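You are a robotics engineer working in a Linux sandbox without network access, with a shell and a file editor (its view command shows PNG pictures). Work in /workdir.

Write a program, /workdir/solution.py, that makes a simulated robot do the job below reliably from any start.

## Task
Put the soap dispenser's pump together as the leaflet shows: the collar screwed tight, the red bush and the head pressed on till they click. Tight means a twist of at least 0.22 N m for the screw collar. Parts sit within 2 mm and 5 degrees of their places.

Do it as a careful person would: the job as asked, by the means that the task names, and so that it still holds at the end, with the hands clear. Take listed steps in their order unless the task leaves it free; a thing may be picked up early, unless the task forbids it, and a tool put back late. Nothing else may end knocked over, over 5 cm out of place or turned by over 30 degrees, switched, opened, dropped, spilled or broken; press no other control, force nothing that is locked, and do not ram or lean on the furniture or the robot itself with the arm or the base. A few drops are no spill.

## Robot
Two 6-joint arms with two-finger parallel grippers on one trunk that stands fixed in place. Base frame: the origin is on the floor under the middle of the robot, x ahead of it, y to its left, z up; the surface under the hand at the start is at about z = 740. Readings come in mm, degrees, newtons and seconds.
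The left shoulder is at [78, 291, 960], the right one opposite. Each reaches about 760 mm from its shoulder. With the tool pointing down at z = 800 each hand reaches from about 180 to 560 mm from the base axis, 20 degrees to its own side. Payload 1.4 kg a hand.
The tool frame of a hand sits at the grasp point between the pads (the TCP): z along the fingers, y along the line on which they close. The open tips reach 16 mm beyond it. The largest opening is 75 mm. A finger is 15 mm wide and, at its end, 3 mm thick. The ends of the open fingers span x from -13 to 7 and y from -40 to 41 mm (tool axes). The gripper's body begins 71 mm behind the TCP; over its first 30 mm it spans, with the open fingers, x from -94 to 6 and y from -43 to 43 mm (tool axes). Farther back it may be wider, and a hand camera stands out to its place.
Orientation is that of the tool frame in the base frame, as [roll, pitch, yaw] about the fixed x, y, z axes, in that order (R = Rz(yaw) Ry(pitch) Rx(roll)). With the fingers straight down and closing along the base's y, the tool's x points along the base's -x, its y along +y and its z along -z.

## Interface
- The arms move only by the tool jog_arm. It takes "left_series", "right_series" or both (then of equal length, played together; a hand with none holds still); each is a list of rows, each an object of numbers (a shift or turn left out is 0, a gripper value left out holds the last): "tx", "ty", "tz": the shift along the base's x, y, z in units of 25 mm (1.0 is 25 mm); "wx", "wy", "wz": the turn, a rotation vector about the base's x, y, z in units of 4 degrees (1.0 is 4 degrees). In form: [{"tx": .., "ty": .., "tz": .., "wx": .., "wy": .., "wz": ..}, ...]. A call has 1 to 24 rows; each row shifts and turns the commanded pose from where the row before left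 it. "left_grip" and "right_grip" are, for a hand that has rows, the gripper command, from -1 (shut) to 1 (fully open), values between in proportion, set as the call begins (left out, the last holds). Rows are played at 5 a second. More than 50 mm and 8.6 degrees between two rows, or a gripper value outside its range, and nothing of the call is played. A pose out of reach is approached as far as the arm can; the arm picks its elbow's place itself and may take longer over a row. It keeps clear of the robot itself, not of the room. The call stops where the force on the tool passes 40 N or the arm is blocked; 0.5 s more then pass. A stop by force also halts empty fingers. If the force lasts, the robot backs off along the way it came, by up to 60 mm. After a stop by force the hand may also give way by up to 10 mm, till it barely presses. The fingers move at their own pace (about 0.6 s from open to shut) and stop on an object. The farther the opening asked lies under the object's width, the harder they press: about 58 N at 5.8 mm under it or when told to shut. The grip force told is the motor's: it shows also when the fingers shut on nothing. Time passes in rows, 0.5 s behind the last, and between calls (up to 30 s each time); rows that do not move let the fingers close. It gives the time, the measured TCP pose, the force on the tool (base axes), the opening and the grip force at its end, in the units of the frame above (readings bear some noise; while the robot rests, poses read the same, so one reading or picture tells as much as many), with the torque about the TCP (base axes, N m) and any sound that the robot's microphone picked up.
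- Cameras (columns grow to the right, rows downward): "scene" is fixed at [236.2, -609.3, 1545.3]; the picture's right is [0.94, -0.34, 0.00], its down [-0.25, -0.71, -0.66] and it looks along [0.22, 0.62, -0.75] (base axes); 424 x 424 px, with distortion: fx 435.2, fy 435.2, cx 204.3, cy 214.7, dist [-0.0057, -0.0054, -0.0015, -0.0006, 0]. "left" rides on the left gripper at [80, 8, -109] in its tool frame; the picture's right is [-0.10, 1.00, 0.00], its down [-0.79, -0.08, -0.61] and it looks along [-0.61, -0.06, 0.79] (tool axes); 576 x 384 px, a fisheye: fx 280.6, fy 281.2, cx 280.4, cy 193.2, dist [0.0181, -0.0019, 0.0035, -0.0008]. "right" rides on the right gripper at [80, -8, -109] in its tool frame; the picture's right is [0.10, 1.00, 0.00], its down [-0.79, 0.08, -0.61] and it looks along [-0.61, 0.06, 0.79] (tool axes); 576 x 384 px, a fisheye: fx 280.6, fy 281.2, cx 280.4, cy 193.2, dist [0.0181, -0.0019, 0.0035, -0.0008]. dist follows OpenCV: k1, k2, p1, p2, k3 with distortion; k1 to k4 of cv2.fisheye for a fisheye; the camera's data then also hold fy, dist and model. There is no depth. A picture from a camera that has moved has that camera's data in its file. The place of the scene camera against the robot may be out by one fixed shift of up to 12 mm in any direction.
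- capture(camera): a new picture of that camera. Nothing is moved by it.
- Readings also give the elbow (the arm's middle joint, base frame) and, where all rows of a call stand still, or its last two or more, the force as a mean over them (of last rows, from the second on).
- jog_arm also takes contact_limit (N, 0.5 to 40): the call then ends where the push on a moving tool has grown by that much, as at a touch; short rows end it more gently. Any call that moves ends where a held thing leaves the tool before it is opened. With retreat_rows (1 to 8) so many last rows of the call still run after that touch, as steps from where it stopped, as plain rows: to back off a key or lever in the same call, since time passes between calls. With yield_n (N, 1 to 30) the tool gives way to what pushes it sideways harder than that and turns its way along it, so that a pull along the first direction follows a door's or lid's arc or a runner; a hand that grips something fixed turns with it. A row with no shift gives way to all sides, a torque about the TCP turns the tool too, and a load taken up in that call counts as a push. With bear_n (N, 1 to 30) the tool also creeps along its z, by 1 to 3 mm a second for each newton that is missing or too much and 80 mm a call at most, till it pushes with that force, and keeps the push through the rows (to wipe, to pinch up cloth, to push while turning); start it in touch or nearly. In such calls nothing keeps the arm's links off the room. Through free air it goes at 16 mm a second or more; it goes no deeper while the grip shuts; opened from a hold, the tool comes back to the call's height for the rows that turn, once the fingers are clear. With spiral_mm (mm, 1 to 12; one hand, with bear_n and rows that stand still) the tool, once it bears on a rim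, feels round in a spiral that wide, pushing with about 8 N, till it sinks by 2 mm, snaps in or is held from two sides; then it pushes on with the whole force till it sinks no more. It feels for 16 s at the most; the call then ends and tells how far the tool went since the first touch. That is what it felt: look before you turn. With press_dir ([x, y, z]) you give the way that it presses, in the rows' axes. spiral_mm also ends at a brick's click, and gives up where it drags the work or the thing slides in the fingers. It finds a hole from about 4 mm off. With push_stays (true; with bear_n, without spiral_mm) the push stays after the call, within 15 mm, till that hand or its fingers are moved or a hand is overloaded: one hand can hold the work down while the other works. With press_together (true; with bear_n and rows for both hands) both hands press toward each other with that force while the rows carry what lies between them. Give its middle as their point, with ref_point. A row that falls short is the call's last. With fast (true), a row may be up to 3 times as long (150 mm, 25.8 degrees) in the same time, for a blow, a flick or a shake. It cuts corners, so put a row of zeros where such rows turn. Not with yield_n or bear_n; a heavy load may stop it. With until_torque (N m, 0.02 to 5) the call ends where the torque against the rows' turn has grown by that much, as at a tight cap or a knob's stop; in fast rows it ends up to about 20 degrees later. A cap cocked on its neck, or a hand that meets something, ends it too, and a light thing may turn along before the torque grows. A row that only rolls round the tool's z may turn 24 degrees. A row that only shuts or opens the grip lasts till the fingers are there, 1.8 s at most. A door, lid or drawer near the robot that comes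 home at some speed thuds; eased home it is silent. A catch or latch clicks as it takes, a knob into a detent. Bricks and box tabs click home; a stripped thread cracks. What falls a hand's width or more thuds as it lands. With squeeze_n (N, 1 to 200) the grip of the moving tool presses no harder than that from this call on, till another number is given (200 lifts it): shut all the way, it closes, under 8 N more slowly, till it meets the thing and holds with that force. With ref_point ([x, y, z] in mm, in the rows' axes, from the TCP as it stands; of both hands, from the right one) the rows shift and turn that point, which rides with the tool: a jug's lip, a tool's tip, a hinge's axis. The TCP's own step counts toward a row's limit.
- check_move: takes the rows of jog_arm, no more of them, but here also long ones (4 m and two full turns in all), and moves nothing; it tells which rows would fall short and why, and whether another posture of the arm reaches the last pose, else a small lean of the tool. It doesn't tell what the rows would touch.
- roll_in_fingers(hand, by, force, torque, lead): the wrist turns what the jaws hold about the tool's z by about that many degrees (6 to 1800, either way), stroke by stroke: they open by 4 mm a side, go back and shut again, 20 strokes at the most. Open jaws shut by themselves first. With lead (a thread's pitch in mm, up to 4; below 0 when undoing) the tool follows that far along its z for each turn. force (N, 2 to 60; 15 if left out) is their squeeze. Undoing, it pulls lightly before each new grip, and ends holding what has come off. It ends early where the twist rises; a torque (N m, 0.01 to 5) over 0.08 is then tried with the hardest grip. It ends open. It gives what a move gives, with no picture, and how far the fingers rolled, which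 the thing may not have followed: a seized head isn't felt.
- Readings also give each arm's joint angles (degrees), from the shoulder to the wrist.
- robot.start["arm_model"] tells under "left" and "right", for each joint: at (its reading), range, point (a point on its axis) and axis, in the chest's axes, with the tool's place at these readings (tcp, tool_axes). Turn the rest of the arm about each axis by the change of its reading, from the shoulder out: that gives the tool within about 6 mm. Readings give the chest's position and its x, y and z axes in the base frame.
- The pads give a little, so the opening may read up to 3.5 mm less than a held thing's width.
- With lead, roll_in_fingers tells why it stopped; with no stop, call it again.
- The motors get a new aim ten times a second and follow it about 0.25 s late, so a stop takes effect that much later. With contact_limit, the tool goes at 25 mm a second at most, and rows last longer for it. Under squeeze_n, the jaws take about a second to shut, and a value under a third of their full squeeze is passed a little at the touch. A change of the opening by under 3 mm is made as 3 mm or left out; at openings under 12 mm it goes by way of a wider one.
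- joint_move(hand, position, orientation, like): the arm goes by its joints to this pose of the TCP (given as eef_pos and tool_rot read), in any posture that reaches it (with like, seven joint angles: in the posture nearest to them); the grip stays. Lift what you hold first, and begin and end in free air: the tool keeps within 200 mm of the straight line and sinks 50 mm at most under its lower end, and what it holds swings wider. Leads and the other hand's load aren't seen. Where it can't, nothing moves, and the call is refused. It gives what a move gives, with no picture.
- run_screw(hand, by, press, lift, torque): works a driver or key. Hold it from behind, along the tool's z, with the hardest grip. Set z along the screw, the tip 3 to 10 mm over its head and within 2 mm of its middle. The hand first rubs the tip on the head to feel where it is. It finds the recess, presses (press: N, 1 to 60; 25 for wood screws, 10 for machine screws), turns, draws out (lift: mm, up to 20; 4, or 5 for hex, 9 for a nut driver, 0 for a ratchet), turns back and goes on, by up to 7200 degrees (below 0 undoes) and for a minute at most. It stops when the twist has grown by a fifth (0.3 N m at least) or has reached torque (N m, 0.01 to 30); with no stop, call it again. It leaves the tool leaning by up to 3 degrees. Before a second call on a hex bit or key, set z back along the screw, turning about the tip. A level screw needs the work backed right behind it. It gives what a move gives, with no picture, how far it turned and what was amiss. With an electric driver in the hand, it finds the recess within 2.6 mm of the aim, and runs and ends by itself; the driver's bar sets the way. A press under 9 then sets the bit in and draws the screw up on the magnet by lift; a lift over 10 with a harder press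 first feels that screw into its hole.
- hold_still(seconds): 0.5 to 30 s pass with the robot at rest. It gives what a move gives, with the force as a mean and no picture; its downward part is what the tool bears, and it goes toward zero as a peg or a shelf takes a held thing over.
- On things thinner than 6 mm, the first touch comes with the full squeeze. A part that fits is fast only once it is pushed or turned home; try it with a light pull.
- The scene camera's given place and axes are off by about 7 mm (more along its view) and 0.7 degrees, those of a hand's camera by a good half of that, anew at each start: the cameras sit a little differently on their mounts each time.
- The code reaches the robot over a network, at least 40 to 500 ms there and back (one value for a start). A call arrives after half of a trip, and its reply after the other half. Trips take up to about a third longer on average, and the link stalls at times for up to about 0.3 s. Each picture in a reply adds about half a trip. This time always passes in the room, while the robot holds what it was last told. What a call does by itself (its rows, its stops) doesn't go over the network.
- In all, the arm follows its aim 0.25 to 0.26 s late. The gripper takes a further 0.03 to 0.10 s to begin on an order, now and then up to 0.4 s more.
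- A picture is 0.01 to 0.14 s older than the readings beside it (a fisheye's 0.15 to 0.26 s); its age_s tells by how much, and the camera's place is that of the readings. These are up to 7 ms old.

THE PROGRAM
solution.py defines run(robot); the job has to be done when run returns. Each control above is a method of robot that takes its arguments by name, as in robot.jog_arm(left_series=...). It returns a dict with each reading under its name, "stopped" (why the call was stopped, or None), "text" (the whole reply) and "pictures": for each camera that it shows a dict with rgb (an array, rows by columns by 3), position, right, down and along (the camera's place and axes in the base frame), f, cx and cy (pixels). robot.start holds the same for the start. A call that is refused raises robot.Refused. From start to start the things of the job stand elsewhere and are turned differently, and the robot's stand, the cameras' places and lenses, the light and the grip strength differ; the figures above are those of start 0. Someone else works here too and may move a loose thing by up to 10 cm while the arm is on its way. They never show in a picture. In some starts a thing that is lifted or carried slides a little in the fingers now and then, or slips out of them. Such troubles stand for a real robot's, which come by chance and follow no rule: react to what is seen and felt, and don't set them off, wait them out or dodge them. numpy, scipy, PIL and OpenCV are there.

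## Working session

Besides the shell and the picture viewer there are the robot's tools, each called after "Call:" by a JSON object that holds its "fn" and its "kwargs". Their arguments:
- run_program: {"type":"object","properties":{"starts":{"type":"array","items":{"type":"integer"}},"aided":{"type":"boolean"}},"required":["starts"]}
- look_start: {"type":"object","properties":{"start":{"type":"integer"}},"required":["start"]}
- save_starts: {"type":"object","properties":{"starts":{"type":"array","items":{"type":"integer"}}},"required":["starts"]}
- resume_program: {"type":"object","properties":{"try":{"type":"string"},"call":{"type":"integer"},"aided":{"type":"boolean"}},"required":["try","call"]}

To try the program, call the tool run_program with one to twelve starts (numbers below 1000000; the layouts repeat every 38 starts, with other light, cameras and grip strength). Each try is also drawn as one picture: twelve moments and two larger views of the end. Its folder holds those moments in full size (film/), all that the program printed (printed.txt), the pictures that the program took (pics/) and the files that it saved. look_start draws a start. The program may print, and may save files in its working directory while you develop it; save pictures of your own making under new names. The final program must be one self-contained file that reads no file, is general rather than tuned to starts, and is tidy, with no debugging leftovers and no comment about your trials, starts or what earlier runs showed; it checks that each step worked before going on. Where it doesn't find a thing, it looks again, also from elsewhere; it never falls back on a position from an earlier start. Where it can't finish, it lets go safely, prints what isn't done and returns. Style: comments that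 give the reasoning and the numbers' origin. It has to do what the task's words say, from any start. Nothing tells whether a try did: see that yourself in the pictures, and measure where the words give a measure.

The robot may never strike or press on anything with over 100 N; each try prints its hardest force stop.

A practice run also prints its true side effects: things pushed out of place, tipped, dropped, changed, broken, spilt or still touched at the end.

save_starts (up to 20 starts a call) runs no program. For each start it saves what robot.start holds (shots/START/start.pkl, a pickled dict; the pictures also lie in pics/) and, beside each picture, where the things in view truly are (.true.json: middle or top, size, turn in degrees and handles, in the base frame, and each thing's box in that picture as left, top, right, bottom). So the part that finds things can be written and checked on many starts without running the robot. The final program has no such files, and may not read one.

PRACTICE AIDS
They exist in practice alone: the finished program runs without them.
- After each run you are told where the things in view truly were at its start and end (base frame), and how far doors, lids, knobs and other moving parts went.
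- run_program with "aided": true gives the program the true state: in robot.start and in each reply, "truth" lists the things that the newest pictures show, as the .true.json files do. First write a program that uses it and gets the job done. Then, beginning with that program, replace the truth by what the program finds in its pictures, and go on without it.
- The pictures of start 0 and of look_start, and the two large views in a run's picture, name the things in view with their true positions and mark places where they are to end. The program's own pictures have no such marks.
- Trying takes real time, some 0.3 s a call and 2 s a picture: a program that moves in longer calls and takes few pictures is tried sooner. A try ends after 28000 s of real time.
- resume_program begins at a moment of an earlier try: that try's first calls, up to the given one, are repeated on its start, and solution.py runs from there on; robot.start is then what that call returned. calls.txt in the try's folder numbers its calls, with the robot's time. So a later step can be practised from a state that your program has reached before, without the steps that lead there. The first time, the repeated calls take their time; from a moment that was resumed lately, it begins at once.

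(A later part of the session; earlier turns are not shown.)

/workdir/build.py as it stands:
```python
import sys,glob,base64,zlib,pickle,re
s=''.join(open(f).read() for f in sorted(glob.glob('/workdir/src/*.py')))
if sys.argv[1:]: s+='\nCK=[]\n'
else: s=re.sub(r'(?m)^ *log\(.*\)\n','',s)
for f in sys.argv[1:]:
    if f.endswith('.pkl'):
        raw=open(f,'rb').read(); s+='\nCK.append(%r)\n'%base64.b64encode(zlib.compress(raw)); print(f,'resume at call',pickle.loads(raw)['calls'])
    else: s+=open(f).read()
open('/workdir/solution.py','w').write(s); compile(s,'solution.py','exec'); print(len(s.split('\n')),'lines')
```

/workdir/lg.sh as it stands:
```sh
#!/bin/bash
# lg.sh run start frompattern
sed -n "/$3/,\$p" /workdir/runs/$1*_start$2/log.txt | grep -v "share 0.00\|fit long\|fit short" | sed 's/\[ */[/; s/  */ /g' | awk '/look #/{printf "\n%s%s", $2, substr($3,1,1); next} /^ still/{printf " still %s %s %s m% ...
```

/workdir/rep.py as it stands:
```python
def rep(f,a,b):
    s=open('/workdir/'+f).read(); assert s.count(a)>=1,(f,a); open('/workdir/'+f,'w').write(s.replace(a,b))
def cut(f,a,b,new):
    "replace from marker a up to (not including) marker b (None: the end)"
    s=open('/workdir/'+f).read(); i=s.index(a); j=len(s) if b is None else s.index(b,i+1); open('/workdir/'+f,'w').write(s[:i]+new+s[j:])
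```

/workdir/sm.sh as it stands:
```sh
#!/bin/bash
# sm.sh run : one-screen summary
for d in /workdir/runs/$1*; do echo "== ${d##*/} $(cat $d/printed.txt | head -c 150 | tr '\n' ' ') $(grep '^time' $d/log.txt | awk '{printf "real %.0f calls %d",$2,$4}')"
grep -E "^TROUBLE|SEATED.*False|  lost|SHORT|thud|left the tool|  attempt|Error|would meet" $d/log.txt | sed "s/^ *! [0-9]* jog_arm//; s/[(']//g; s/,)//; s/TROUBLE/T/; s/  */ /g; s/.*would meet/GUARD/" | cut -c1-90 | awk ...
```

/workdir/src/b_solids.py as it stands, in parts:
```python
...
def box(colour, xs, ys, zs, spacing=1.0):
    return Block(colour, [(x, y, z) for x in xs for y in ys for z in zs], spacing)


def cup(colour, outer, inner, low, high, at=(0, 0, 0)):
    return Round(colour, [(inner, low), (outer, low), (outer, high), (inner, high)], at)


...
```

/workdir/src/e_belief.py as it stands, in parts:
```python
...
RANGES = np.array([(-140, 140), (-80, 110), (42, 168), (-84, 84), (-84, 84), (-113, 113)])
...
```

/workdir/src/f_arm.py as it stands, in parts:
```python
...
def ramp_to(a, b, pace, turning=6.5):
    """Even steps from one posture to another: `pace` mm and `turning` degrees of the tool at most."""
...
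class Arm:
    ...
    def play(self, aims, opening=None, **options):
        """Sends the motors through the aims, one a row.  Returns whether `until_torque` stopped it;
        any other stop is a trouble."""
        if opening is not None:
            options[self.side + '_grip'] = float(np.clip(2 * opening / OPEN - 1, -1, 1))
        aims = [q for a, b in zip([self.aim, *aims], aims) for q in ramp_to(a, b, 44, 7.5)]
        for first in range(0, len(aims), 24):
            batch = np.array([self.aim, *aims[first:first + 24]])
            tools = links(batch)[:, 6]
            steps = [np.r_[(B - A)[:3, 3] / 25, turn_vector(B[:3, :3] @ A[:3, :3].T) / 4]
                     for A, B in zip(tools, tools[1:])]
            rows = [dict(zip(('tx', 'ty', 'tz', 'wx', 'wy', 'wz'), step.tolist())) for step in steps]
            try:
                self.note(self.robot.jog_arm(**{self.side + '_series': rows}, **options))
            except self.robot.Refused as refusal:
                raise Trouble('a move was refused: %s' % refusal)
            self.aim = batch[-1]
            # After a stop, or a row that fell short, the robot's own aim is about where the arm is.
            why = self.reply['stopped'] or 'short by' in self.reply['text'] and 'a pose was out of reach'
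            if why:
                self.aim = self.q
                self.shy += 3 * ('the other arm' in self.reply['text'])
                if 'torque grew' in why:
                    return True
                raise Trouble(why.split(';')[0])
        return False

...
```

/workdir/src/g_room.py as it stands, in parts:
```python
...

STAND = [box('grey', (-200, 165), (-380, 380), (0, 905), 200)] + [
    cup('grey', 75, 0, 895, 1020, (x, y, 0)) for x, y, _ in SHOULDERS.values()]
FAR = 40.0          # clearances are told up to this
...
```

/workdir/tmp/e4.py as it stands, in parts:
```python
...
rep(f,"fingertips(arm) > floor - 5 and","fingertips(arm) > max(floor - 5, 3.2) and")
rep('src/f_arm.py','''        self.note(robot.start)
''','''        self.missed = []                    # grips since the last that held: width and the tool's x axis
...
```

View /workdir/runs/063_start311/film.png

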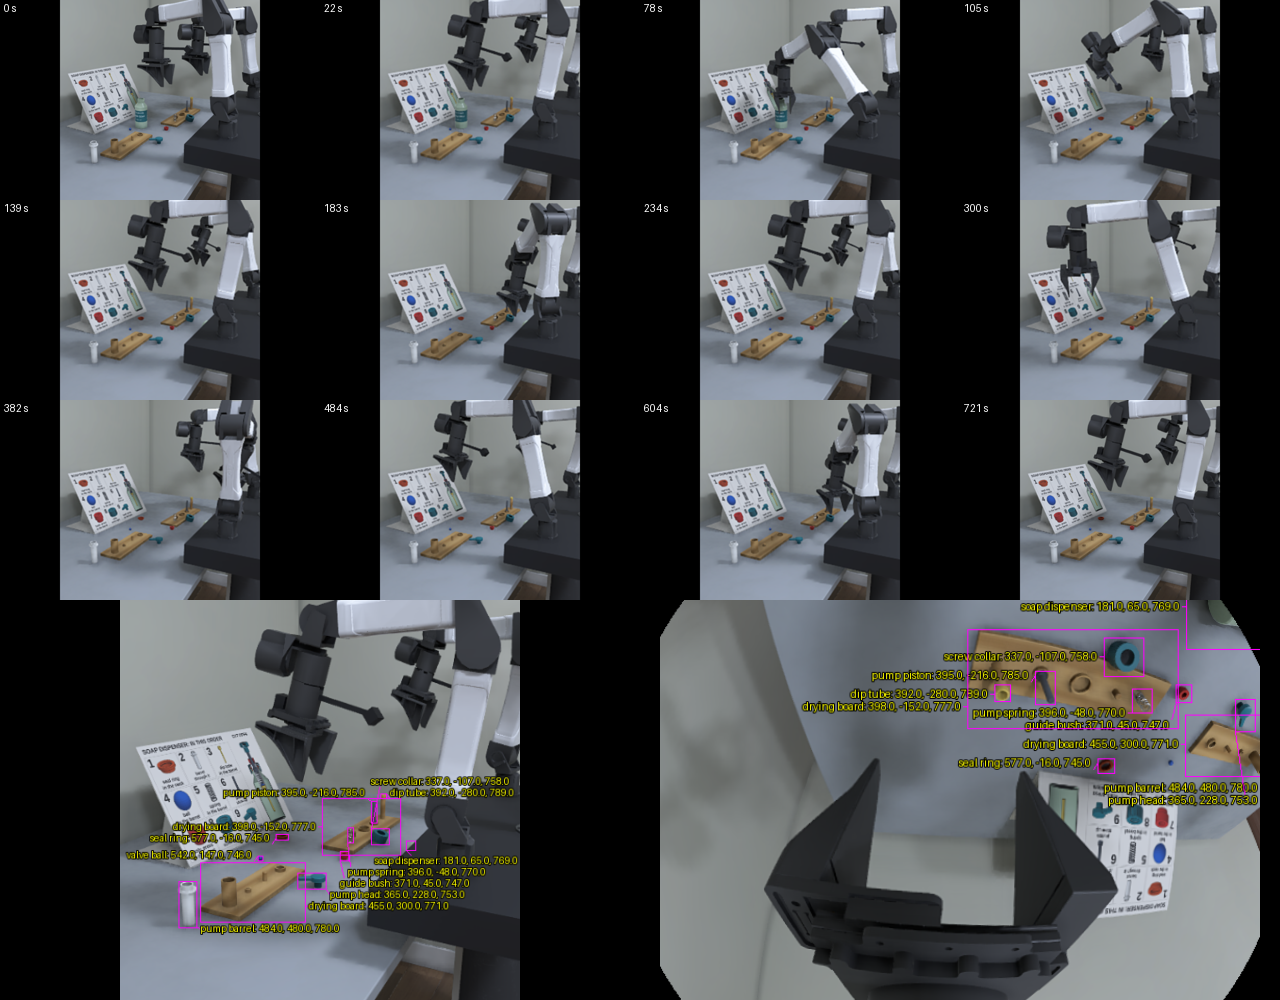

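```bash
cd /workdir; sed -n 12,18p src/e_belief.py; python3 - <<'E'
from rep import *
rep('src/g_room.py',"""STAND = [box('grey', (-200, 165), (-380, 380), (0, 905), 200)] + [
""","""# The robot's own stand, its mast and its shoulders.
STAND = [box('grey', (-200, 165), (-380, 380), (0, 905), 200), cup('grey', 70, 0, 895, 1600)] + [
""")
rep('src/f_arm.py',"""        aims = [q for a, b in zip([self.aim, *aims], aims) for q in ramp_to(a, b, 44, 7.5)]
""","""        aims = np.clip(aims, *(RANGES + (-3, 3)).T)
        aims = [q for a, b in zip([self.aim, *aims], aims) for q in ramp_to(a, b, 44, 7.5)]
""")
E
grep -n "STAND" src/*.py | cut -c1-150; cat src/h_eyes.py
```

```text
LINKS = [((0, 0, 0), 2, 0), ((20, 0, 0), 1, 0), ((0, 0, 264), 1, -13.76),
         ((0, 0, 252.24), 1, 13.76), ((0, 0, 74), 0, 0), ((0, 0, 0), 2, 0)]
TOOL = pose((44, 0, 166.3))
# The joints' ranges, less a few degrees; the elbow is also kept off its straight position.
RANGES = np.array([(-140, 140), (-80, 110), (42, 168), (-84, 84), (-84, 84), (-113, 113)])
MOUNTS = {'left': pose((80, 8, -109), turn((-28.50, -31.35, 91.73))),
          'right': pose((80, -8, -109), turn((-30.61, -27.72, 81.03)))}
src/g_room.py:8:STAND = [box('grey', (-200, 165), (-380, 380), (0, 905), 200), cup('grey', 70, 0, 895, 1600)] + [
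src/g_room.py:91:                           ball_clearance(centres, radii, standing(arm.belief, skip) + [(STAND, np.eye(4))]))


# ======================================================================================
# Looking: pictures go into the belief.
# ======================================================================================

def sight_blockers(arm, camera, skip=()):
    """Everything that may stand in the way of a camera at this pose, in its frame."""
    belief, back = arm.belief, inverse(camera)
    things = [(SHAPES[name], belief.at(name)) for name in SHAPES if belief.chain(name)[-1] and name not in skip]
    return [(solids, back @ T) for solids, T in things + [(gripper(arm.other.opening), arm.other.tool)]] + [
        (gripper(arm.opening), inverse(belief.values[arm.side + ' mount']))]


def landmarks(belief, but=None):
    return [name for name in ('long', 'short', 'bottle') if belief.frames.get(name) == 'room' and name != but]


def finger_ends(rows):
    return (rows[:, 2] > -44) & on_rim(rows) & (np.abs(rows[:, 2] + 12.9) > 0.01)


def learn_mount(arm, view):
    """The fingers' outline tells how the camera sits on the hand.  Only their ends are alike.  Their
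    many parallel edges allow false fits along the view, so fits are begun at several depths."""
    belief = arm.belief
    seen = belief.fixed(np.eye(4)).seen_from(belief.own(arm.side + ' mount'))
    guesses = [shifted(seen.T, depth * EZ) for depth in range(-15, 16, 5)]
    fits = [Fit(view, gripper(arm.opening), guess, belief.doubt(seen), trusted=finger_ends) for guess in guesses]
    good = [(fit, guess) for fit, guess in zip(fits, guesses) if fit.share > 0.85]
    if good:
        fit, guess = max(good, key=lambda pair: pair[0].share + pair[0].closeness())
        belief.learn(seen, fit.info, fit.pull + fit.info @ gap(seen.T, guess))


def fit_thing(arm, view, name, noise=0.0):
    belief = arm.belief
    camera = belief.camera(arm.side)
    seen = belief.where(name).seen_from(camera)
    blockers = sight_blockers(arm, camera.T, [name])
    return seen, Fit(view, SHAPES[name], seen.T, belief.doubt(seen) + noise, blockers)


def finger_noise(held, *deviations):
    """A covariance in a held thing's own axes, from deviations in the tool's axes about the point
    of its axis that is nearest to the middle of the pads."""
    A = adjoint(inverse(held) @ pose(carry(held, carry(inverse(held), 11 * EZ) * EZ)))
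    return A @ spread(*deviations) @ A.T


def shift_noise(belief, name):
    """How far a thing may have shifted unnoticed: in the fingers, on the bottle or over the table.
    Between flat pads it can slide and pivot, but hardly lean; the soft ring can."""
    frame, middle = belief.frames[name], pose(SHAPES[name][0].middle)
    if frame in SIDES:
        return finger_noise(belief.values[name], *((4, 3, 4, 9, 12, 9) if name == 'ring' else (4, 0.6, 4, 3, 12, 3)))
    if frame != 'room':
        return adjoint(middle) @ spread(1, 1, 3, *[8 if name == 'ring' else 3] * 2, 9) @ adjoint(middle).T
    A = adjoint(middle @ pose(R=belief.at(name)[:3, :3].T))
    return A @ spread(6, 6, 0.2, 0.3, 0.3, 5) @ A.T


def unmoved(arm, view):
    """Whether a hand's load shows within 0.6 pixels of where it did when it was last learnt from.
    Such a picture has the same errors as that one, so it has nothing more to teach."""
    if arm.last_seen is None:
        return False
    T, share = arm.last_seen
    blockers = sight_blockers(arm, arm.belief.camera(arm.side).T, [arm.load])
    fit = Fit(view, SHAPES[arm.load], T, np.zeros((6, 6)), blockers)
    moved = fit.count and np.sqrt(np.mean((fit.outline.project(T)[2] @ gap(T, fit.T)) ** 2))
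    log('      still', arm.load, fit.count, 'share %.2f was %.2f moved %.2f' % (fit.share, share, moved))
    return fit.share > share - 0.2 and moved < 0.6


def follow_shift(arm, view, name, fit):
    """If a thing fits poorly, looks for it a little and then much farther off.  A wider search
    finds false fits as well, so it has to explain clearly more of the picture."""
    for scale in (1 / 16, 1):
        if fit.share > 0.75 and fit.surprise < 4:
            break
        noise = scale * shift_noise(arm.belief, name)
        wider = fit_thing(arm, view, name, noise)[1]
        gain = wider.share * wider.count / (fit.share * fit.count + 1e-6)
        least = 0.8 if name == arm.other.load else 0.65
        if wider.share > least and wider.surprise < 4 and gain > (1.12 if fit.surprise < 4 else 0.93):
            arm.belief.loosen(name, noise)
            fit = wider
    return fit


def follow_swing(arm, view, name, fit):
    """A load may swing about the pads by more than one fit follows, and the soft ring may lean as
    well.  So fits are begun from several such poses.  Returns whether one is clearly better; the
    belief then has the load there."""
    belief, pads = arm.belief, pose(13 * EZ)
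    held, mount = belief.values[name], belief.own(arm.side + ' mount')
    blockers = sight_blockers(arm, belief.camera(arm.side).T, [name])
    A = adjoint(inverse(held) @ pads)
    noise = spread(0.7, 0.7, 0.7, 1, 1, 1) + A @ spread(1, 2, 1.5, 6, 4, 5) @ A.T
    wide = range(-24, 25, 12)
    turns = itertools.product(*((wide, (-12, 0, 12)) if name == 'ring' else ([0], wide)), [0])
    guesses = [inverse(mount.T) @ pads @ pose(R=turn(by)) @ inverse(pads) @ held for by in turns]
    fits = [Fit(view, SHAPES[name], guess, noise, blockers) for guess in guesses]
    fits = [other for other in fits if other.count >= 15 and other.surprise < 4]
    best = max([fit, *fits], key=lambda other: other.share)
    better = best.share > 0.7 and best.share * best.count > 1.12 * fit.share * fit.count
    log('      swing', name, best.count, '%.2f' % best.share, better, gap(held, mount.T @ best.T))
    if better:
        belief.put(name, mount @ best.T, noise, arm.side)
    return better


def look(arm, names, view=None, steady=()):
    """Takes a picture and learns from each of the named things that is found about where the belief
    has it.  Those in `steady` aren't sought farther off: the spring's coils would fit at any pitch.
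    Returns name: True (found), False (not there) or None (out of sight, or too dim to tell)."""
    view, found = view or arm.photo(), {}
    for name in names:
        if name == arm.load and unmoved(arm, view):
            found[name] = True
            continue
        seen, fit = fit_thing(arm, view, name)
        # Of the other hand's load only a sliver may show, and that would fit anywhere.
        foreign = name == arm.other.load
        telling = fit.count >= (60 if foreign else 15)
        if telling and name not in steady:
            fit = follow_shift(arm, view, name, fit)
            if name == arm.load and fit.share <= 0.75 and follow_swing(arm, view, name, fit):
                seen, fit = fit_thing(arm, view, name)
        found[name] = bool(fit.count >= 15 and fit.share > 0.6 and fit.surprise < 4)
        if not found[name] and (not telling or fit.share > 0.45 and (foreign or fit.share <= 0.6 and fit.surprise < 3)):
            found[name] = None
        if found[name]:
            arm.belief.learn(seen, fit.info, fit.pull)
            if name == arm.load:
                arm.last_seen = fit.T, fit.share
    return found


def table_grey(picture):
    """The table's colour in this camera: the commonest near-grey where the table should be."""
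    view = View(picture, (100, 100, 100))
    camera = pose(picture['position'], np.c_[picture['right'], picture['down'], picture['along']])
    spots = np.array([(x, y, TABLE) for x in range(220, 640, 8) for y in range(-450, 450, 8)])
    pixels = view.pixel(carry(inverse(camera), spots))
    # The gripper fills the lower middle of the picture.
    pixels = pixels[view.shows(pixels) & (pixels[:, 1] < 150 + 0.4 * np.abs(pixels[:, 0] - 280))]
    colours = sample(view.rgb, pixels[None])[0] + 1
    grey = np.median(colours, 0)
    for _ in range(3):
        ratio = np.log(colours / grey)
        grey = np.median(colours[(np.ptp(ratio, axis=1) < 0.12) & (np.abs(ratio.mean(1)) < 0.4)], 0)
    return grey


def vantage(arm, points, headings, best_heading, distances, dips, bodies=(), avoid=None):
    """A posture from which the arm's camera sees all the points past its own fingers and past the
    bodies.  `headings` and `dips` are directions of sight to choose from; `avoid` holds postures
    of the other arm to keep clear of."""
    middle, mount = np.mean(points, 0), arm.belief.values[arm.side + ' mount']
    options = np.array([(h, dip, d, aside, pitch) for h in headings for dip in dips for d in distances
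                        for aside in (-40, -25, 0, 25, 40) for pitch in range(45 - dip, 90 - dip, 10)], float)
    turns = {key: hand_turn(*key) for key in {(h + aside, pitch) for h, _, _, aside, pitch in options}}
    tools = np.tile(np.eye(4), (len(options), 1, 1))
    tools[:, :3, :3] = [turns[h + aside, pitch] for h, _, _, aside, pitch in options]
    h, dip = np.radians(options[:, :2].T)
    sight = np.c_[np.cos(h) * np.cos(dip), np.sin(h) * np.cos(dip), -np.sin(dip)]
    tools[:, :3, 3] = middle - options[:, 2:3] * sight - tools[:, :3, :3] @ mount[:3, 3]
    q = arm.motors_for(tools)
    cost = (options[:, 2] / 10 + np.abs(options[:, 0] - best_heading) / 5 + np.abs(options[:, 1] - np.median(dips)) / 5
            + np.abs(options[:, 3]) / 25 + np.abs(q[:, 4]) / 40)
    hand = [(gripper(OPEN), np.eye(4))]
    for k in np.argsort(cost)[:np.isfinite(cost).sum()]:
        local = carry(inverse(tools[k]), points)
        seen = unit(carry(inverse(mount), local))
        # The picture spans 39 degrees up and down and 57 to the sides.
        if (np.abs(seen[:, :2]) > (0.75, 0.56)).any() or hidden(local, mount[:3, 3], hand).any():
            continue
        if hidden(points, carry(tools[k], mount[:3, 3]), bodies).any():
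            continue
        if any(clearance(arm, q[k:k + 1], opening, mind_other=False)[0] < 16 for opening in (OPEN, OPEN / 2, 0)):
            continue
        if avoid is None or all(apart(arm, q[k:k + 1], opening, avoid)[0] > 20 for opening in (OPEN, arm.opening)):
            return q[k]
    return None
```

```bash
cd /workdir; python3 build.py dev_hooks.py dev_run.py
```

```text
2878 lines
```

Call:
{"fn": "run_program", "kwargs": {"starts": [352,354,355,356,357,359,361,362], "aided": true}}

```text
start 352: the program ran to its end; ended at 952 s after 601 calls; force stops 0; side effects: none; picture: runs/064_start352/film.png
truly, at the start (base frame, mm): soap dispenser middle [456.0, 7.0, 811.0], turned 126.0 degrees; seal ring middle [373.0, -322.0, 754.0], turned 79.0 degrees; pump barrel middle [370.0, 263.0, 780.0], turned -23.0 degrees; dip tube middle [419.0, -358.0, 789.0], turned -96.0 degrees; valve ball middle [518.0, 197.0, 746.0], turned 178.0 degrees; pump spring middle [538.0, -299.0, 758.0], turned -84.0 degrees; pump piston middle [426.0, -294.0, 785.0], turned -96.0 degrees; guide bush middle [428.0, 377.0, 747.0], turned -164.0 degrees; screw collar middle [496.0, -180.0, 759.0], turned -87.0 degrees; pump head middle [350.0, 38.0, 753.0], turned -101.0 degrees; drying board middle [431.0, 213.0, 771.0], turned -95.0 degrees; drying board middle [432.0, -230.0, 777.0], turned -96.0 degrees
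truly, at the end (base frame, mm): soap dispenser middle [330.0, -41.0, 811.0], turned 131.0 degrees; pump barrel middle [330.0, -40.0, 858.0], turned -100.0 degrees; pump piston middle [330.0, -40.0, 903.0], turned -61.0 degrees; guide bush middle [330.0, -40.0, 900.0], turned 128.0 degrees; screw collar middle [330.0, -41.0, 880.0], turned -48.0 degrees; pump head middle [318.0, -33.0, 937.0], turned -119.0 degrees; drying board middle [432.0, -230.0, 777.0], turned -96.0 degrees; drying board middle [431.0, 213.0, 771.0], turned -95.0 degrees
The pump is put together.

start 354: the program ran to its end; ended at 986 s after 632 calls; force stops 0; side effects: none; picture: runs/064_start354/film.png
truly, at the start (base frame, mm): soap dispenser middle [434.0, -225.0, 811.0], turned 63.0 degrees; seal ring middle [430.0, -341.0, 745.0], turned 134.0 degrees; pump barrel middle [577.0, 334.0, 753.0], turned 173.0 degrees; dip tube middle [602.0, -415.0, 789.0], turned -79.0 degrees; pump spring middle [550.0, -150.0, 770.0], turned 44.0 degrees; pump piston middle [589.0, -353.0, 785.0], turned -79.0 degrees; guide bush middle [454.0, 19.0, 747.0], turned -62.0 degrees; screw collar middle [464.0, 160.0, 751.0], turned 85.0 degrees; pump head middle [480.0, 91.0, 753.0], turned 1.0 degrees; drying board middle [577.0, -290.0, 777.0], turned -79.0 degrees
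truly, at the end (base frame, mm): soap dispenser middle [354.0, -1.0, 811.0], turned 45.0 degrees; pump barrel middle [353.0, -2.0, 858.0], turned 133.0 degrees; pump piston middle [353.0, -2.0, 903.0], turned -20.0 degrees; guide bush middle [353.0, -2.0, 900.0], turned -54.0 degrees; screw collar middle [354.0, -1.0, 880.0], turned 44.0 degrees; pump head middle [354.0, -14.0, 937.0], turned 5.0 degrees; drying board middle [577.0, -290.0, 777.0], turned -79.0 degrees; drying board middle [555.0, 150.0, 771.0], turned -90.0 degrees
The pump is put together.

start 355: the program ran to its end; ended at 1132 s after 646 calls; force stops 0; side effects: none; picture: runs/064_start355/film.png
truly, at the start (base frame, mm): soap dispenser middle [432.0, 34.0, 811.0], turned 10.0 degrees; seal ring middle [555.0, 111.0, 745.0], turned 18.0 degrees; pump barrel middle [547.0, 370.0, 780.0], turned -112.0 degrees; dip tube middle [421.0, -309.0, 789.0], turned -81.0 degrees; valve ball middle [554.0, 214.0, 746.0], turned -44.0 degrees; pump spring middle [557.0, -221.0, 758.0], turned 101.0 degrees; pump piston middle [410.0, -246.0, 785.0], turned -81.0 degrees; guide bush middle [419.0, 329.0, 747.0], turned 23.0 degrees; screw collar middle [336.0, -26.0, 759.0], turned 82.0 degrees; pump head middle [314.0, 309.0, 753.0], turned 37.0 degrees; drying board middle [361.0, 274.0, 771.0], turned -92.0 degrees; drying board middle [400.0, -182.0, 777.0], turned -81.0 degrees
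truly, at the end (base frame, mm): soap dispenser middle [431.0, 33.0, 811.0], turned 10.0 degrees; pump barrel middle [430.0, 33.0, 858.0], turned -151.0 degrees; pump piston middle [430.0, 33.0, 903.0], turned -64.0 degrees; guide bush middle [430.0, 33.0, 900.0], turned -16.0 degrees; screw collar middle [431.0, 33.0, 880.0], turned 89.0 degrees; pump head middle [440.0, 25.0, 937.0], turned 50.0 degrees; drying board middle [360.0, 274.0, 771.0], turned -91.0 degrees; drying board middle [399.0, -183.0, 777.0], turned -81.0 degrees
The pump is put together.

start 356: the program ran to its end; ended at 1109 s after 721 calls; force stops 0; side effects: none; picture: runs/064_start356/film.png
truly, at the start (base frame, mm): soap dispenser middle [532.0, -76.0, 811.0], turned 1.0 degrees; seal ring middle [449.0, -166.0, 751.0], turned 132.0 degrees; pump barrel middle [560.0, 131.0, 753.0], turned 85.0 degrees; dip tube middle [432.0, -459.0, 789.0], turned -83.0 degrees; valve ball middle [542.0, 19.0, 746.0], turned -9.0 degrees; pump spring middle [526.0, -494.0, 758.0], turned -123.0 degrees; pump piston middle [424.0, -395.0, 785.0], turned -83.0 degrees; guide bush middle [527.0, -6.0, 747.0], turned -54.0 degrees; screw collar middle [358.0, 76.0, 751.0], turned -21.0 degrees; pump head middle [375.0, -101.0, 753.0], turned -133.0 degrees; drying board middle [416.0, -332.0, 777.0], turned -83.0 degrees; drying board middle [451.0, 102.0, 771.0], turned -92.0 degrees; leaflet middle [737.0, -199.0, 873.0], turned -87.0 degrees
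truly, at the end (base frame, mm): soap dispenser middle [330.0, -14.0, 811.0], turned 30.0 degrees; pump barrel middle [330.0, -14.0, 858.0], turned 58.0 degrees; pump piston middle [330.0, -14.0, 903.0], turned -26.0 degrees; guide bush middle [330.0, -14.0, 900.0], turned -8.0 degrees; screw collar middle [330.0, -14.0, 880.0], turned -22.0 degrees; pump head middle [317.0, -14.0, 937.0], turned -90.0 degrees; drying board middle [416.0, -332.0, 777.0], turned -83.0 degrees; drying board middle [451.0, 102.0, 771.0], turned -92.0 degrees
The pump is put together.

start 357: the program ran to its end; ended at 977 s after 547 calls; force stops 0; side effects: none; picture: runs/064_start357/film.png
truly, at the start (base frame, mm): soap dispenser middle [389.0, 11.0, 811.0], turned 179.0 degrees; seal ring middle [408.0, -60.0, 745.0], turned -7.0 degrees; pump barrel middle [425.0, 91.0, 780.0], turned -37.0 degrees; dip tube middle [584.0, -309.0, 789.0], turned -83.0 degrees; valve ball middle [565.0, 126.0, 746.0], turned -89.0 degrees; pump spring middle [423.0, -152.0, 758.0], turned 13.0 degrees; pump piston middle [576.0, -245.0, 785.0], turned -83.0 degrees; guide bush middle [478.0, 438.0, 747.0], turned 82.0 degrees; screw collar middle [513.0, -261.0, 757.0], turned -179.0 degrees; pump head middle [582.0, 368.0, 753.0], turned 6.0 degrees; drying board middle [569.0, -181.0, 777.0], turned -83.0 degrees; drying board middle [505.0, 250.0, 771.0], turned -90.0 degrees
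truly, at the end (base frame, mm): soap dispenser middle [348.0, 10.0, 811.0], turned -173.0 degrees; pump barrel middle [349.0, 10.0, 858.0], turned -64.0 degrees; pump piston middle [348.0, 10.0, 903.0], turned -49.0 degrees; guide bush middle [349.0, 10.0, 900.0], turned 14.0 degrees; screw collar middle [348.0, 10.0, 880.0], turned -148.0 degrees; pump head middle [335.0, 11.0, 937.0], turned -93.0 degrees; drying board middle [505.0, 250.0, 771.0], turned -90.0 degrees; drying board middle [569.0, -181.0, 777.0], turned -83.0 degrees
The pump is put together.

start 359: the program ran to its end; ended at 1260 s after 638 calls; force stops 0; side effects: none; picture: runs/064_start359/film.png
truly, at the start (base frame, mm): soap dispenser middle [665.0, 121.0, 811.0], turned 171.0 degrees; seal ring middle [545.0, -70.0, 745.0], turned -108.0 degrees; pump barrel middle [574.0, 306.0, 780.0], turned 30.0 degrees; dip tube middle [436.0, -361.0, 789.0], turned -89.0 degrees; valve ball middle [416.0, 261.0, 746.0], turned 103.0 degrees; pump spring middle [398.0, -238.0, 770.0], turned 34.0 degrees; pump piston middle [435.0, -297.0, 785.0], turned -89.0 degrees; guide bush middle [577.0, 89.0, 747.0], turned 138.0 degrees; screw collar middle [365.0, -419.0, 751.0], turned -32.0 degrees; pump head middle [492.0, 336.0, 753.0], turned -2.0 degrees; drying board middle [505.0, 150.0, 771.0], turned -90.0 degrees; drying board middle [434.0, -233.0, 777.0], turned -89.0 degrees
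truly, at the end (base frame, mm): soap dispenser middle [356.0, -7.0, 811.0], turned 151.0 degrees; pump barrel middle [357.0, -7.0, 858.0], turned -14.0 degrees; pump piston middle [357.0, -7.0, 903.0], turned -68.0 degrees; guide bush middle [357.0, -7.0, 900.0], turned 104.0 degrees; screw collar middle [356.0, -7.0, 880.0], turned 16.0 degrees; pump head middle [344.0, -7.0, 937.0], turned -90.0 degrees; drying board middle [434.0, -233.0, 777.0], turned -89.0 degrees; drying board middle [505.0, 150.0, 771.0], turned -90.0 degrees
The pump is put together.

start 361: the program ran to its end; ended at 1111 s after 581 calls; force stops 0; side effects: none; picture: runs/064_start361/film.png
truly, at the start (base frame, mm): soap dispenser middle [516.0, -1.0, 811.0], turned -123.0 degrees; seal ring middle [405.0, -180.0, 753.0], turned -147.0 degrees; pump barrel middle [382.0, 281.0, 780.0], turned 126.0 degrees; dip tube middle [455.0, -348.0, 789.0], turned -90.0 degrees; valve ball middle [516.0, 310.0, 746.0], turned -31.0 degrees; pump spring middle [492.0, -225.0, 770.0], turned 164.0 degrees; pump piston middle [455.0, -284.0, 785.0], turned -90.0 degrees; guide bush middle [536.0, 98.0, 747.0], turned 63.0 degrees; screw collar middle [551.0, -281.0, 751.0], turned 21.0 degrees; pump head middle [357.0, -60.0, 753.0], turned -155.0 degrees; drying board middle [351.0, 143.0, 771.0], turned -103.0 degrees; drying board middle [455.0, -220.0, 777.0], turned -90.0 degrees
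truly, at the end (base frame, mm): soap dispenser middle [422.0, 0.0, 811.0], turned -129.0 degrees; pump barrel middle [421.0, 0.0, 858.0], turned 79.0 degrees; pump piston middle [421.0, 0.0, 903.0], turned -55.0 degrees; guide bush middle [421.0, 0.0, 900.0], turned 39.0 degrees; screw collar middle [422.0, 0.0, 880.0], turned 46.0 degrees; pump head middle [415.0, 11.0, 937.0], turned -150.0 degrees; drying board middle [455.0, -220.0, 777.0], turned -90.0 degrees; drying board middle [351.0, 143.0, 771.0], turned -103.0 degrees
The pump is put together.

start 362: the program ran to its end; ended at 906 s after 578 calls; force stops 0; side effects: none; picture: runs/064_start362/film.png
truly, at the start (base frame, mm): soap dispenser middle [465.0, -37.0, 811.0], turned 32.0 degrees; seal ring middle [597.0, -72.0, 745.0], turned 105.0 degrees; pump barrel middle [417.0, 247.0, 780.0], turned 116.0 degrees; dip tube middle [508.0, -436.0, 789.0], turned -86.0 degrees; valve ball middle [485.0, 321.0, 746.0], turned -144.0 degrees; pump spring middle [406.0, -234.0, 758.0], turned 118.0 degrees; pump piston middle [504.0, -372.0, 785.0], turned -86.0 degrees; guide bush middle [522.0, 207.0, 759.0], turned -146.0 degrees; screw collar middle [604.0, -392.0, 751.0], turned -41.0 degrees; pump head middle [586.0, 214.0, 753.0], turned 12.0 degrees; drying board middle [500.0, -308.0, 777.0], turned -86.0 degrees; drying board middle [505.0, 150.0, 771.0], turned -90.0 degrees
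truly, at the end (base frame, mm): soap dispenser middle [359.0, 3.0, 811.0], turned 40.0 degrees; pump barrel middle [359.0, 4.0, 858.0], turned 68.0 degrees; pump piston middle [359.0, 4.0, 903.0], turned -54.0 degrees; guide bush middle [359.0, 4.0, 900.0], turned -156.0 degrees; screw collar middle [359.0, 3.0, 880.0], turned -6.0 degrees; pump head middle [362.0, -9.0, 937.0], turned 16.0 degrees; drying board middle [499.0, -308.0, 777.0], turned -87.0 degrees; drying board middle [505.0, 150.0, 771.0], turned -90.0 degrees
The pump is put together.
```

```bash
cd /workdir; ./sm.sh 064 | cut -c1-200; for d in runs/064_*; do echo -n "$(grep tighten $d/log.txt | tail -1 | cut -c12-30) $(grep -c 'heard: snap' $d/log.txt) $(grep -c 'heard: thud' $d/log.txt);"; done
```

```text
== 064_start352 The pump is put together.  real 1496 calls 601
   1x T ring the ring is not to be seen in the hand
== 064_start354 The pump is put together.  real 1423 calls 632
   1x SEATED ball False
== 064_start355 The pump is put together.  real 1605 calls 646
== 064_start356 The pump is put together.  real 1804 calls 721
== 064_start357 The pump is put together.  real 1349 calls 547
== 064_start359 The pump is put together.  real 1780 calls 638
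   2x SEATED bush False
== 064_start361 The pump is put together.  real 1533 calls 581
== 064_start362 The pump is put together.  real 1382 calls 578
1.0 (0.5, 0.41) 4.8 2 0;1.2 (0.52, 0.43) 5. 2 0;1.0 (0.53, 0.5) 4.8 2 0;1.0 (0.53, 0.39) 11 2 0;1.0 (0.51, 0.4) 4.7 2 0;1.2 (0.54, 0.44) 13 2 0;1.0 (0.5, 0.37) 5.1 2 0;1.2 (0.57, 0.48) 8. 2 0;
```

Call:
{"fn": "run_program", "kwargs": {"starts": [363,364,365,367,375,376,377,378], "aided": true}}

```text
start 363: the program ran to its end; ended at 1052 s after 690 calls; force stops 0; side effects: none; picture: runs/065_start363/film.png
truly, at the start (base frame, mm): soap dispenser middle [448.0, 74.0, 811.0], turned 59.0 degrees; seal ring middle [604.0, -224.0, 751.0], turned 9.0 degrees; pump barrel middle [551.0, 380.0, 780.0], turned 149.0 degrees; dip tube middle [538.0, -323.0, 789.0], turned -97.0 degrees; valve ball middle [648.0, 353.0, 746.0], turned -2.0 degrees; pump spring middle [651.0, -329.0, 758.0], turned 163.0 degrees; pump piston middle [545.0, -260.0, 785.0], turned -97.0 degrees; guide bush middle [632.0, -2.0, 747.0], turned 27.0 degrees; screw collar middle [478.0, -339.0, 758.0], turned 146.0 degrees; pump head middle [544.0, 210.0, 753.0], turned 160.0 degrees
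truly, at the end (base frame, mm): soap dispenser middle [354.0, -2.0, 811.0], turned 47.0 degrees; pump barrel middle [354.0, -3.0, 858.0], turned 71.0 degrees; pump piston middle [354.0, -3.0, 903.0], turned -92.0 degrees; guide bush middle [354.0, -3.0, 900.0], turned 15.0 degrees; screw collar middle [354.0, -2.0, 880.0], turned -175.0 degrees; pump head middle [367.0, -4.0, 937.0], turned 86.0 degrees; drying board middle [552.0, -196.0, 777.0], turned -97.0 degrees; drying board middle [597.0, 165.0, 771.0], turned -105.0 degrees
The pump is put together.

start 364: the program ran to its end; ended at 1106 s after 571 calls; force stops 0; side effects: none; picture: runs/065_start364/film.png
truly, at the start (base frame, mm): soap dispenser middle [568.0, 39.0, 811.0], turned -105.0 degrees; seal ring middle [458.0, -32.0, 752.0], turned 81.0 degrees; pump barrel middle [565.0, 113.0, 780.0], turned 118.0 degrees; dip tube middle [494.0, -313.0, 789.0], turned -72.0 degrees; valve ball middle [529.0, 309.0, 758.0], turned -49.0 degrees; pump spring middle [427.0, 147.0, 758.0], turned -33.0 degrees; pump piston middle [475.0, -252.0, 785.0], turned -72.0 degrees; guide bush middle [590.0, 238.0, 747.0], turned 81.0 degrees; screw collar middle [405.0, -232.0, 758.0], turned -136.0 degrees; pump head middle [581.0, 343.0, 753.0], turned 146.0 degrees; drying board middle [456.0, -191.0, 777.0], turned -72.0 degrees; drying board middle [505.0, 250.0, 771.0], turned -90.0 degrees
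truly, at the end (base frame, mm): soap dispenser middle [349.0, 0.0, 811.0], turned -129.0 degrees; pump barrel middle [348.0, 0.0, 858.0], turned 75.0 degrees; pump piston middle [348.0, 1.0, 903.0], turned -37.0 degrees; guide bush middle [348.0, 0.0, 900.0], turned 34.0 degrees; screw collar middle [349.0, 0.0, 880.0], turned -106.0 degrees; pump head middle [361.0, -1.0, 937.0], turned 82.0 degrees; drying board middle [455.0, -191.0, 777.0], turned -73.0 degrees; drying board middle [505.0, 250.0, 771.0], turned -90.0 degrees
The pump is put together.

start 365: the program ran to its end; ended at 1088 s after 649 calls; force stops 0; side effects: none; picture: runs/065_start365/film.png
truly, at the start (base frame, mm): soap dispenser middle [562.0, 5.0, 811.0], turned -46.0 degrees; seal ring middle [289.0, -37.0, 745.0], turned 146.0 degrees; pump barrel middle [534.0, 312.0, 780.0], turned -18.0 degrees; dip tube middle [455.0, -348.0, 789.0], turned -90.0 degrees; valve ball middle [455.0, 213.0, 746.0], turned 54.0 degrees; pump spring middle [540.0, -196.0, 758.0], turned 22.0 degrees; pump piston middle [455.0, -284.0, 785.0], turned -90.0 degrees; guide bush middle [537.0, 93.0, 747.0], turned 165.0 degrees; screw collar middle [551.0, -258.0, 751.0], turned -92.0 degrees; pump head middle [469.0, 143.0, 753.0], turned -100.0 degrees; drying board middle [398.0, 198.0, 771.0], turned -94.0 degrees; drying board middle [455.0, -220.0, 777.0], turned -90.0 degrees
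truly, at the end (base frame, mm): soap dispenser middle [374.0, 4.0, 811.0], turned -41.0 degrees; pump barrel middle [374.0, 5.0, 858.0], turned -72.0 degrees; pump piston middle [374.0, 5.0, 903.0], turned -55.0 degrees; guide bush middle [374.0, 5.0, 900.0], turned 139.0 degrees; screw collar middle [374.0, 4.0, 880.0], turned -65.0 degrees; pump head middle [363.0, 12.0, 937.0], turned -122.0 degrees; drying board middle [398.0, 198.0, 771.0], turned -94.0 degrees; drying board middle [454.0, -220.0, 777.0], turned -90.0 degrees
The pump is put together.

start 367: the program ran to its end; ended at 996 s after 647 calls; force stops 0; side effects: none; picture: runs/065_start367/film.png
truly, at the start (base frame, mm): soap dispenser middle [365.0, -81.0, 811.0], turned -8.0 degrees; seal ring middle [647.0, -403.0, 745.0], turned -26.0 degrees; pump barrel middle [473.0, 288.0, 780.0], turned 4.0 degrees; dip tube middle [533.0, -350.0, 789.0], turned -76.0 degrees; valve ball middle [526.0, 238.0, 758.0], turned 149.0 degrees; pump spring middle [636.0, 95.0, 758.0], turned -30.0 degrees; pump piston middle [517.0, -288.0, 785.0], turned -76.0 degrees; guide bush middle [544.0, -17.0, 747.0], turned -158.0 degrees; screw collar middle [653.0, 214.0, 751.0], turned -72.0 degrees; pump head middle [646.0, 22.0, 753.0], turned -10.0 degrees; drying board middle [562.0, 177.0, 771.0], turned -91.0 degrees; drying board middle [502.0, -226.0, 777.0], turned -76.0 degrees
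truly, at the end (base frame, mm): soap dispenser middle [361.0, 0.0, 811.0], turned 1.0 degrees; pump barrel middle [361.0, 0.0, 858.0], turned -43.0 degrees; pump piston middle [361.0, 0.0, 903.0], turned -41.0 degrees; guide bush middle [361.0, 0.0, 900.0], turned -176.0 degrees; screw collar middle [361.0, 0.0, 880.0], turned -122.0 degrees; pump head middle [348.0, 0.0, 937.0], turned -92.0 degrees; drying board middle [502.0, -226.0, 777.0], turned -76.0 degrees; drying board middle [562.0, 177.0, 771.0], turned -91.0 degrees
The pump is put together.

start 375: the program ran to its end; ended at 1042 s after 603 calls; force stops 0; side effects: none; picture: runs/065_start375/film.png
truly, at the start (base frame, mm): soap dispenser middle [545.0, 10.0, 811.0], turned -115.0 degrees; seal ring middle [408.0, -287.0, 751.0], turned 138.0 degrees; pump barrel middle [293.0, 45.0, 780.0], turned -2.0 degrees; dip tube middle [463.0, -348.0, 789.0], turned -91.0 degrees; valve ball middle [381.0, 347.0, 746.0], turned 115.0 degrees; pump spring middle [373.0, -229.0, 758.0], turned -55.0 degrees; pump piston middle [463.0, -284.0, 785.0], turned -91.0 degrees; guide bush middle [445.0, 32.0, 747.0], turned 169.0 degrees; screw collar middle [558.0, -215.0, 751.0], turned -60.0 degrees; pump head middle [547.0, 260.0, 753.0], turned 82.0 degrees; drying board middle [348.0, 178.0, 771.0], turned -87.0 degrees; drying board middle [464.0, -220.0, 777.0], turned -91.0 degrees
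truly, at the end (base frame, mm): soap dispenser middle [357.0, -10.0, 811.0], turned -121.0 degrees; pump barrel middle [357.0, -10.0, 858.0], turned -10.0 degrees; pump piston middle [357.0, -10.0, 903.0], turned -70.0 degrees; guide bush middle [357.0, -10.0, 900.0], turned 151.0 degrees; screw collar middle [357.0, -10.0, 880.0], turned -29.0 degrees; pump head middle [366.0, -20.0, 937.0], turned 45.0 degrees; drying board middle [348.0, 178.0, 771.0], turned -87.0 degrees; drying board middle [464.0, -220.0, 777.0], turned -91.0 degrees
The pump is put together.

start 376: the program ran to its end; ended at 1565 s after 867 calls; force stops 0; side effects: none; picture: runs/065_start376/film.png
truly, at the start (base frame, mm): soap dispenser middle [461.0, 66.0, 811.0], turned -171.0 degrees; seal ring middle [667.0, -278.0, 745.0], turned 117.0 degrees; pump barrel middle [423.0, 217.0, 780.0], turned -133.0 degrees; dip tube middle [505.0, -298.0, 789.0], turned -90.0 degrees; pump spring middle [443.0, -246.0, 758.0], turned -107.0 degrees; pump piston middle [505.0, -234.0, 785.0], turned -90.0 degrees; guide bush middle [589.0, 340.0, 759.0], turned 13.0 degrees; screw collar middle [411.0, -101.0, 751.0], turned 176.0 degrees; pump head middle [549.0, 49.0, 753.0], turned 169.0 degrees; drying board middle [584.0, 254.0, 771.0], turned -79.0 degrees
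truly, at the end (base frame, mm): soap dispenser middle [357.0, 2.0, 811.0], turned 168.0 degrees; pump barrel middle [357.0, 1.0, 858.0], turned -159.0 degrees; pump piston middle [356.0, 1.0, 903.0], turned -66.0 degrees; guide bush middle [357.0, 1.0, 900.0], turned -28.0 degrees; screw collar middle [357.0, 2.0, 880.0], turned -178.0 degrees; pump head middle [359.0, 14.0, 937.0], turned 167.0 degrees; drying board middle [505.0, -170.0, 777.0], turned -90.0 degrees; drying board middle [583.0, 253.0, 771.0], turned -78.0 degrees
The pump is put together.

start 377: the program ran to its end; ended at 1153 s after 575 calls; force stops 0; side effects: none; picture: runs/065_start377/film.png
truly, at the start (base frame, mm): soap dispenser middle [390.0, -4.0, 811.0], turned -179.0 degrees; seal ring middle [516.0, 74.0, 745.0], turned -8.0 degrees; pump barrel middle [465.0, 168.0, 780.0], turned -51.0 degrees; dip tube middle [551.0, -338.0, 789.0], turned -84.0 degrees; pump spring middle [607.0, 55.0, 758.0], turned 62.0 degrees; pump piston middle [544.0, -274.0, 785.0], turned -84.0 degrees; guide bush middle [603.0, -10.0, 747.0], turned -16.0 degrees; screw collar middle [430.0, -271.0, 751.0], turned -107.0 degrees; pump head middle [462.0, 414.0, 753.0], turned 100.0 degrees; drying board middle [538.0, -210.0, 777.0], turned -84.0 degrees; drying board middle [403.0, 240.0, 771.0], turned -92.0 degrees
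truly, at the end (base frame, mm): soap dispenser middle [388.0, -7.0, 811.0], turned 179.0 degrees; pump barrel middle [387.0, -7.0, 858.0], turned -84.0 degrees; pump piston middle [387.0, -7.0, 903.0], turned -54.0 degrees; guide bush middle [387.0, -7.0, 900.0], turned -4.0 degrees; screw collar middle [388.0, -7.0, 880.0], turned -84.0 degrees; pump head middle [396.0, -17.0, 937.0], turned 40.0 degrees; drying board middle [403.0, 240.0, 771.0], turned -92.0 degrees; drying board middle [538.0, -210.0, 777.0], turned -84.0 degrees
The pump is put together.

start 378: the program ran to its end; ended at 1329 s after 778 calls; force stops 0; side effects: none; picture: runs/065_start378/film.png
truly, at the start (base frame, mm): soap dispenser middle [431.0, -108.0, 811.0], turned 3.0 degrees; seal ring middle [466.0, -285.0, 757.0], turned 93.0 degrees; pump barrel middle [432.0, 113.0, 780.0], turned -14.0 degrees; dip tube middle [493.0, -467.0, 789.0], turned -91.0 degrees; pump spring middle [588.0, -127.0, 758.0], turned -92.0 degrees; pump piston middle [494.0, -403.0, 785.0], turned -91.0 degrees; guide bush middle [585.0, -327.0, 747.0], turned -60.0 degrees; screw collar middle [561.0, -489.0, 751.0], turned -52.0 degrees; pump head middle [605.0, 207.0, 753.0], turned 42.0 degrees; drying board middle [495.0, -339.0, 777.0], turned -91.0 degrees; drying board middle [505.0, 100.0, 771.0], turned -90.0 degrees
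truly, at the end (base frame, mm): soap dispenser middle [346.0, 2.0, 811.0], turned 32.0 degrees; pump barrel middle [346.0, 3.0, 858.0], turned -57.0 degrees; pump piston middle [347.0, 3.0, 903.0], turned -62.0 degrees; guide bush middle [346.0, 3.0, 900.0], turned -30.0 degrees; screw collar middle [346.0, 2.0, 880.0], turned -2.0 degrees; pump head middle [185.0, -433.0, 753.0], turned -58.0 degrees; drying board middle [494.0, -339.0, 777.0], turned -91.0 degrees; drying board middle [505.0, 100.0, 771.0], turned -90.0 degrees
Gave up, as a pose was out of reach.  Not done: put the head in.
```

```bash
cd /workdir; ./sm.sh 065 | cut -c1-200; ./lg.sh 065 378 "CHECKPOINT head" 200 | grep -v "^      fit\|^   look\|^      try\|still" | head -70
```

```text
== 065_start363 The pump is put together.  real 1384 calls 690
   2x T bush the bush is not to be seen in the hand
   1x T bush the bush has slid in the fingers
== 065_start364 The pump is put together.  real 1325 calls 571
== 065_start365 The pump is put together.  real 1495 calls 649
== 065_start367 The pump is put together.  real 1300 calls 647
   1x T bush the bush is not where it was
== 065_start375 The pump is put together.  real 1453 calls 603
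   4x SEATED tube False
   1x T tube the tube is not where it was
== 065_start376 The pump is put together.  real 1647 calls 867
   4x SEATED tube False
   1x T tube the tube is not where it was
   2x SEATED bush False
   1x T bush the bush is not to be found
== 065_start377 The pump is put together.  real 1530 calls 575
== 065_start378 Gave up, as a pose was out of reach.  Not done: put the head in.  real 1697 calls 778
   1x T bush the bush is not to be seen in the hand
   2x T bush the piston is not to be seen in its place
   1x SEATED piston False
   2x SEATED head False
   1x GUARD the robots body; short by 11.0 mm and 2.0 degrees)
   9x T head a pose was out of reach
   1x GUARD the robots body; short by 14.0 mm and 4.0 degrees)
   2x GUARD the robots body; short by 7.0 mm and 3.0 degrees)
   1x GUARD the robots body; short by 19.0 mm and 6.0 degrees)
   1x GUARD the robots body; short by 4.0 mm and 1.0 degrees)

CHECKPOINT head call 641 real 1494 cpu 181
#224l
#225l
 try head [603.64 213.7 740. ] 0.33 0.0 -> 0.0 0.91 0.49
 locate head 2 0.91
#225l head 190 0.97 s0.9;
 head belief [612.52 203.94 752.91] tilt 0.0 sd [1.13 0.79 0.44] truth [605.0, 207.0, 753.0] 0 [740.0, 765.0]
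grasp head left cost 3.7 opening 46 pitch 25
#226l head 163 0.97 s0.9;
#227l head 176 0.96 s1.1;
#228l head 187 0.97 s1.0;
 at grip [-0.15 0.11 -0.3 0.17 0.63 1.75]
 shut 30.8 26.5
#229l head 153 0.72 s1.3; head* 152 0.74 s1.0; head* 154 0.69 s3.1;
 swing head 146 0.74 False [1.76 1.18 -0.86 0.71 -0.08 0.01]
 in hand head lean 25 tips 12.6 opening 30.8 [10.16 0.05 27.7 ]
#230r bottle 37 1.07 s0.7; barrel 37 0.86 s2.1; collar 119 0.97 s1.8;
#232r head 153 0.87 s2.9;
 in hand head lean 26 tips 12.7 opening 30.8 [10.32 -0.01 27.64]
#234r head 143 0.86 s1.5; piston 55 0.83 s4.0;
#236r head 140 0.88 s1.7; piston 54 0.89 s3.1;
#238r head 140 0.85 s1.9; piston 54 0.96 s2.7;
 lined up 0.7 [0.12 0.49 3.93] tilt 0.4
 dipped [0.61 -0.05 -0.24] [-1.8 2. 0.3]
 dipped [3.06 -1.52 -0.39] [ 1.4 -1.4 1.3]
#240r head 144 0.90 s1.1; piston 53 0.86 s2.0;
#242r head 145 0.84 s1.9; piston 52 0.87 s1.2;
 lined up 0.6 [0.43 0.12 4.31] tilt 0.6
 dipped [0.9 -0.28 -0.54] [-2.6 2.5 1.9]
 dipped [2.05 -1.58 -4.23] [ 1.4 -1.2 1.9]
 in [2.05 -1.58 -1.23] [ 1.4 -1.2 1.9]
#243r head 141 0.89 s2.0;
 press 4 [1.18 -1.82 3.02] [347.27 -7.87 927.75] [ 0.02 0.45 0.56 0.5 0.04 -0.06]
 press 8 [0.33 -0.71 5.55] [346.42 -8.04 926.75] [ 0. 0.5 0.7 0.4 0.25 -0.02]
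 press 12 [-0.39 0.08 9.18] [346.88 -8.41 925.93] [-0.07 0.54 0.85 0.1 0.04 -0.1 ]
 press 16 [-0.51 -0.13 12.59] [346.99 -7.12 925.21] [-0.2 0.67 0.76 0.42 -0.29 -0.01]
 press 20 [-0.48 -0.73 17.03] [346.63 -6.21 924.44] [-0.15 0.73 0.8 0.56 -0.4 0.01]
 press 25 [-0.95 -0.77 20.84] [345.59 -4.43 922.08] [-0.22 1. 0.81 0.94 -0.58 0.08]
 press 30 [0.1 -2.75 24.5 ] [344.9 -3.13 917.72] [-0.14 1.49 0.97 0.99 -0.63 0.32]
#244r bottle 39 1.06 s1.0;
#245l bottle 94 0.81 s2.0;
 seated head [False, False] [ -4.65 -6.3 188. ] tilt 0.2
SEATED head False
 bottle belief [351.16 -2.19 812.59] tilt 0.2 sd [0.75 0.71 0.22] truth [346.0, 2.0, 811.0] 0 [740.0, 882.0]
#246l bottle 94 0.86 s0.5;
#247r bottle 40 1.07 s0.8;
 seated head [False, False] [ -4.69 -6.26 188. ] tilt 0.2
SEATED head False
 bottle belief [351.18 -2.26 812.59] tilt 0.2 sd [0.75 0.7 0.22] truth [346.0, 2.0, 811.0] 0 [740.0, 882.0]
#248l bottle 168 0.92 s1.1;
#249l bottle 21 1.04 s0.3;
#250l bottle 148 0.97 s1.0;
#251l bottle 81 0.98 s1.1;
#252l bottle 162 0.93 s1.2;
#253l bottle 206 0.94 s0.8;
#254r bottle 171 1.02 s0.6;
#255r bottle 46 1.14 s0.8;
#256r bottle 147 1.05 s0.6;
#257r bottle 113 1.01 s0.7;
#258r bottle 219 0.98 s0.5;
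#259r bottle 205 0.94 s0.2;
 try head [169.7 -441.95 744.41] 0.26 30.0 -> 36.0 0.76 0.30
 try head [183.7 -458.72 746.75] 0.25 60.0 -> 48.0 0.74 0.31
 try head [172.7 -425.18 766.02] 0.22 120.0 -> 121.0 0.55 0.23
 try head [172.93 -436.36 769.17] 0.23 150.0 -> 144.0 0.68 0.29
 try head [178.2 -446.05 765.8 ] 0.31 180.0 -> 179.0 0.75 0.32
 search head 0.75 [177.7 -446.26 766.23] 179.0
#260r
 ! 741 jog_arm None | right hand out of reach, approached as far as the arm can: row 5 (row 5: the arm would meet the robot's body; short by 11.0 mm and 2.0 degrees)
```

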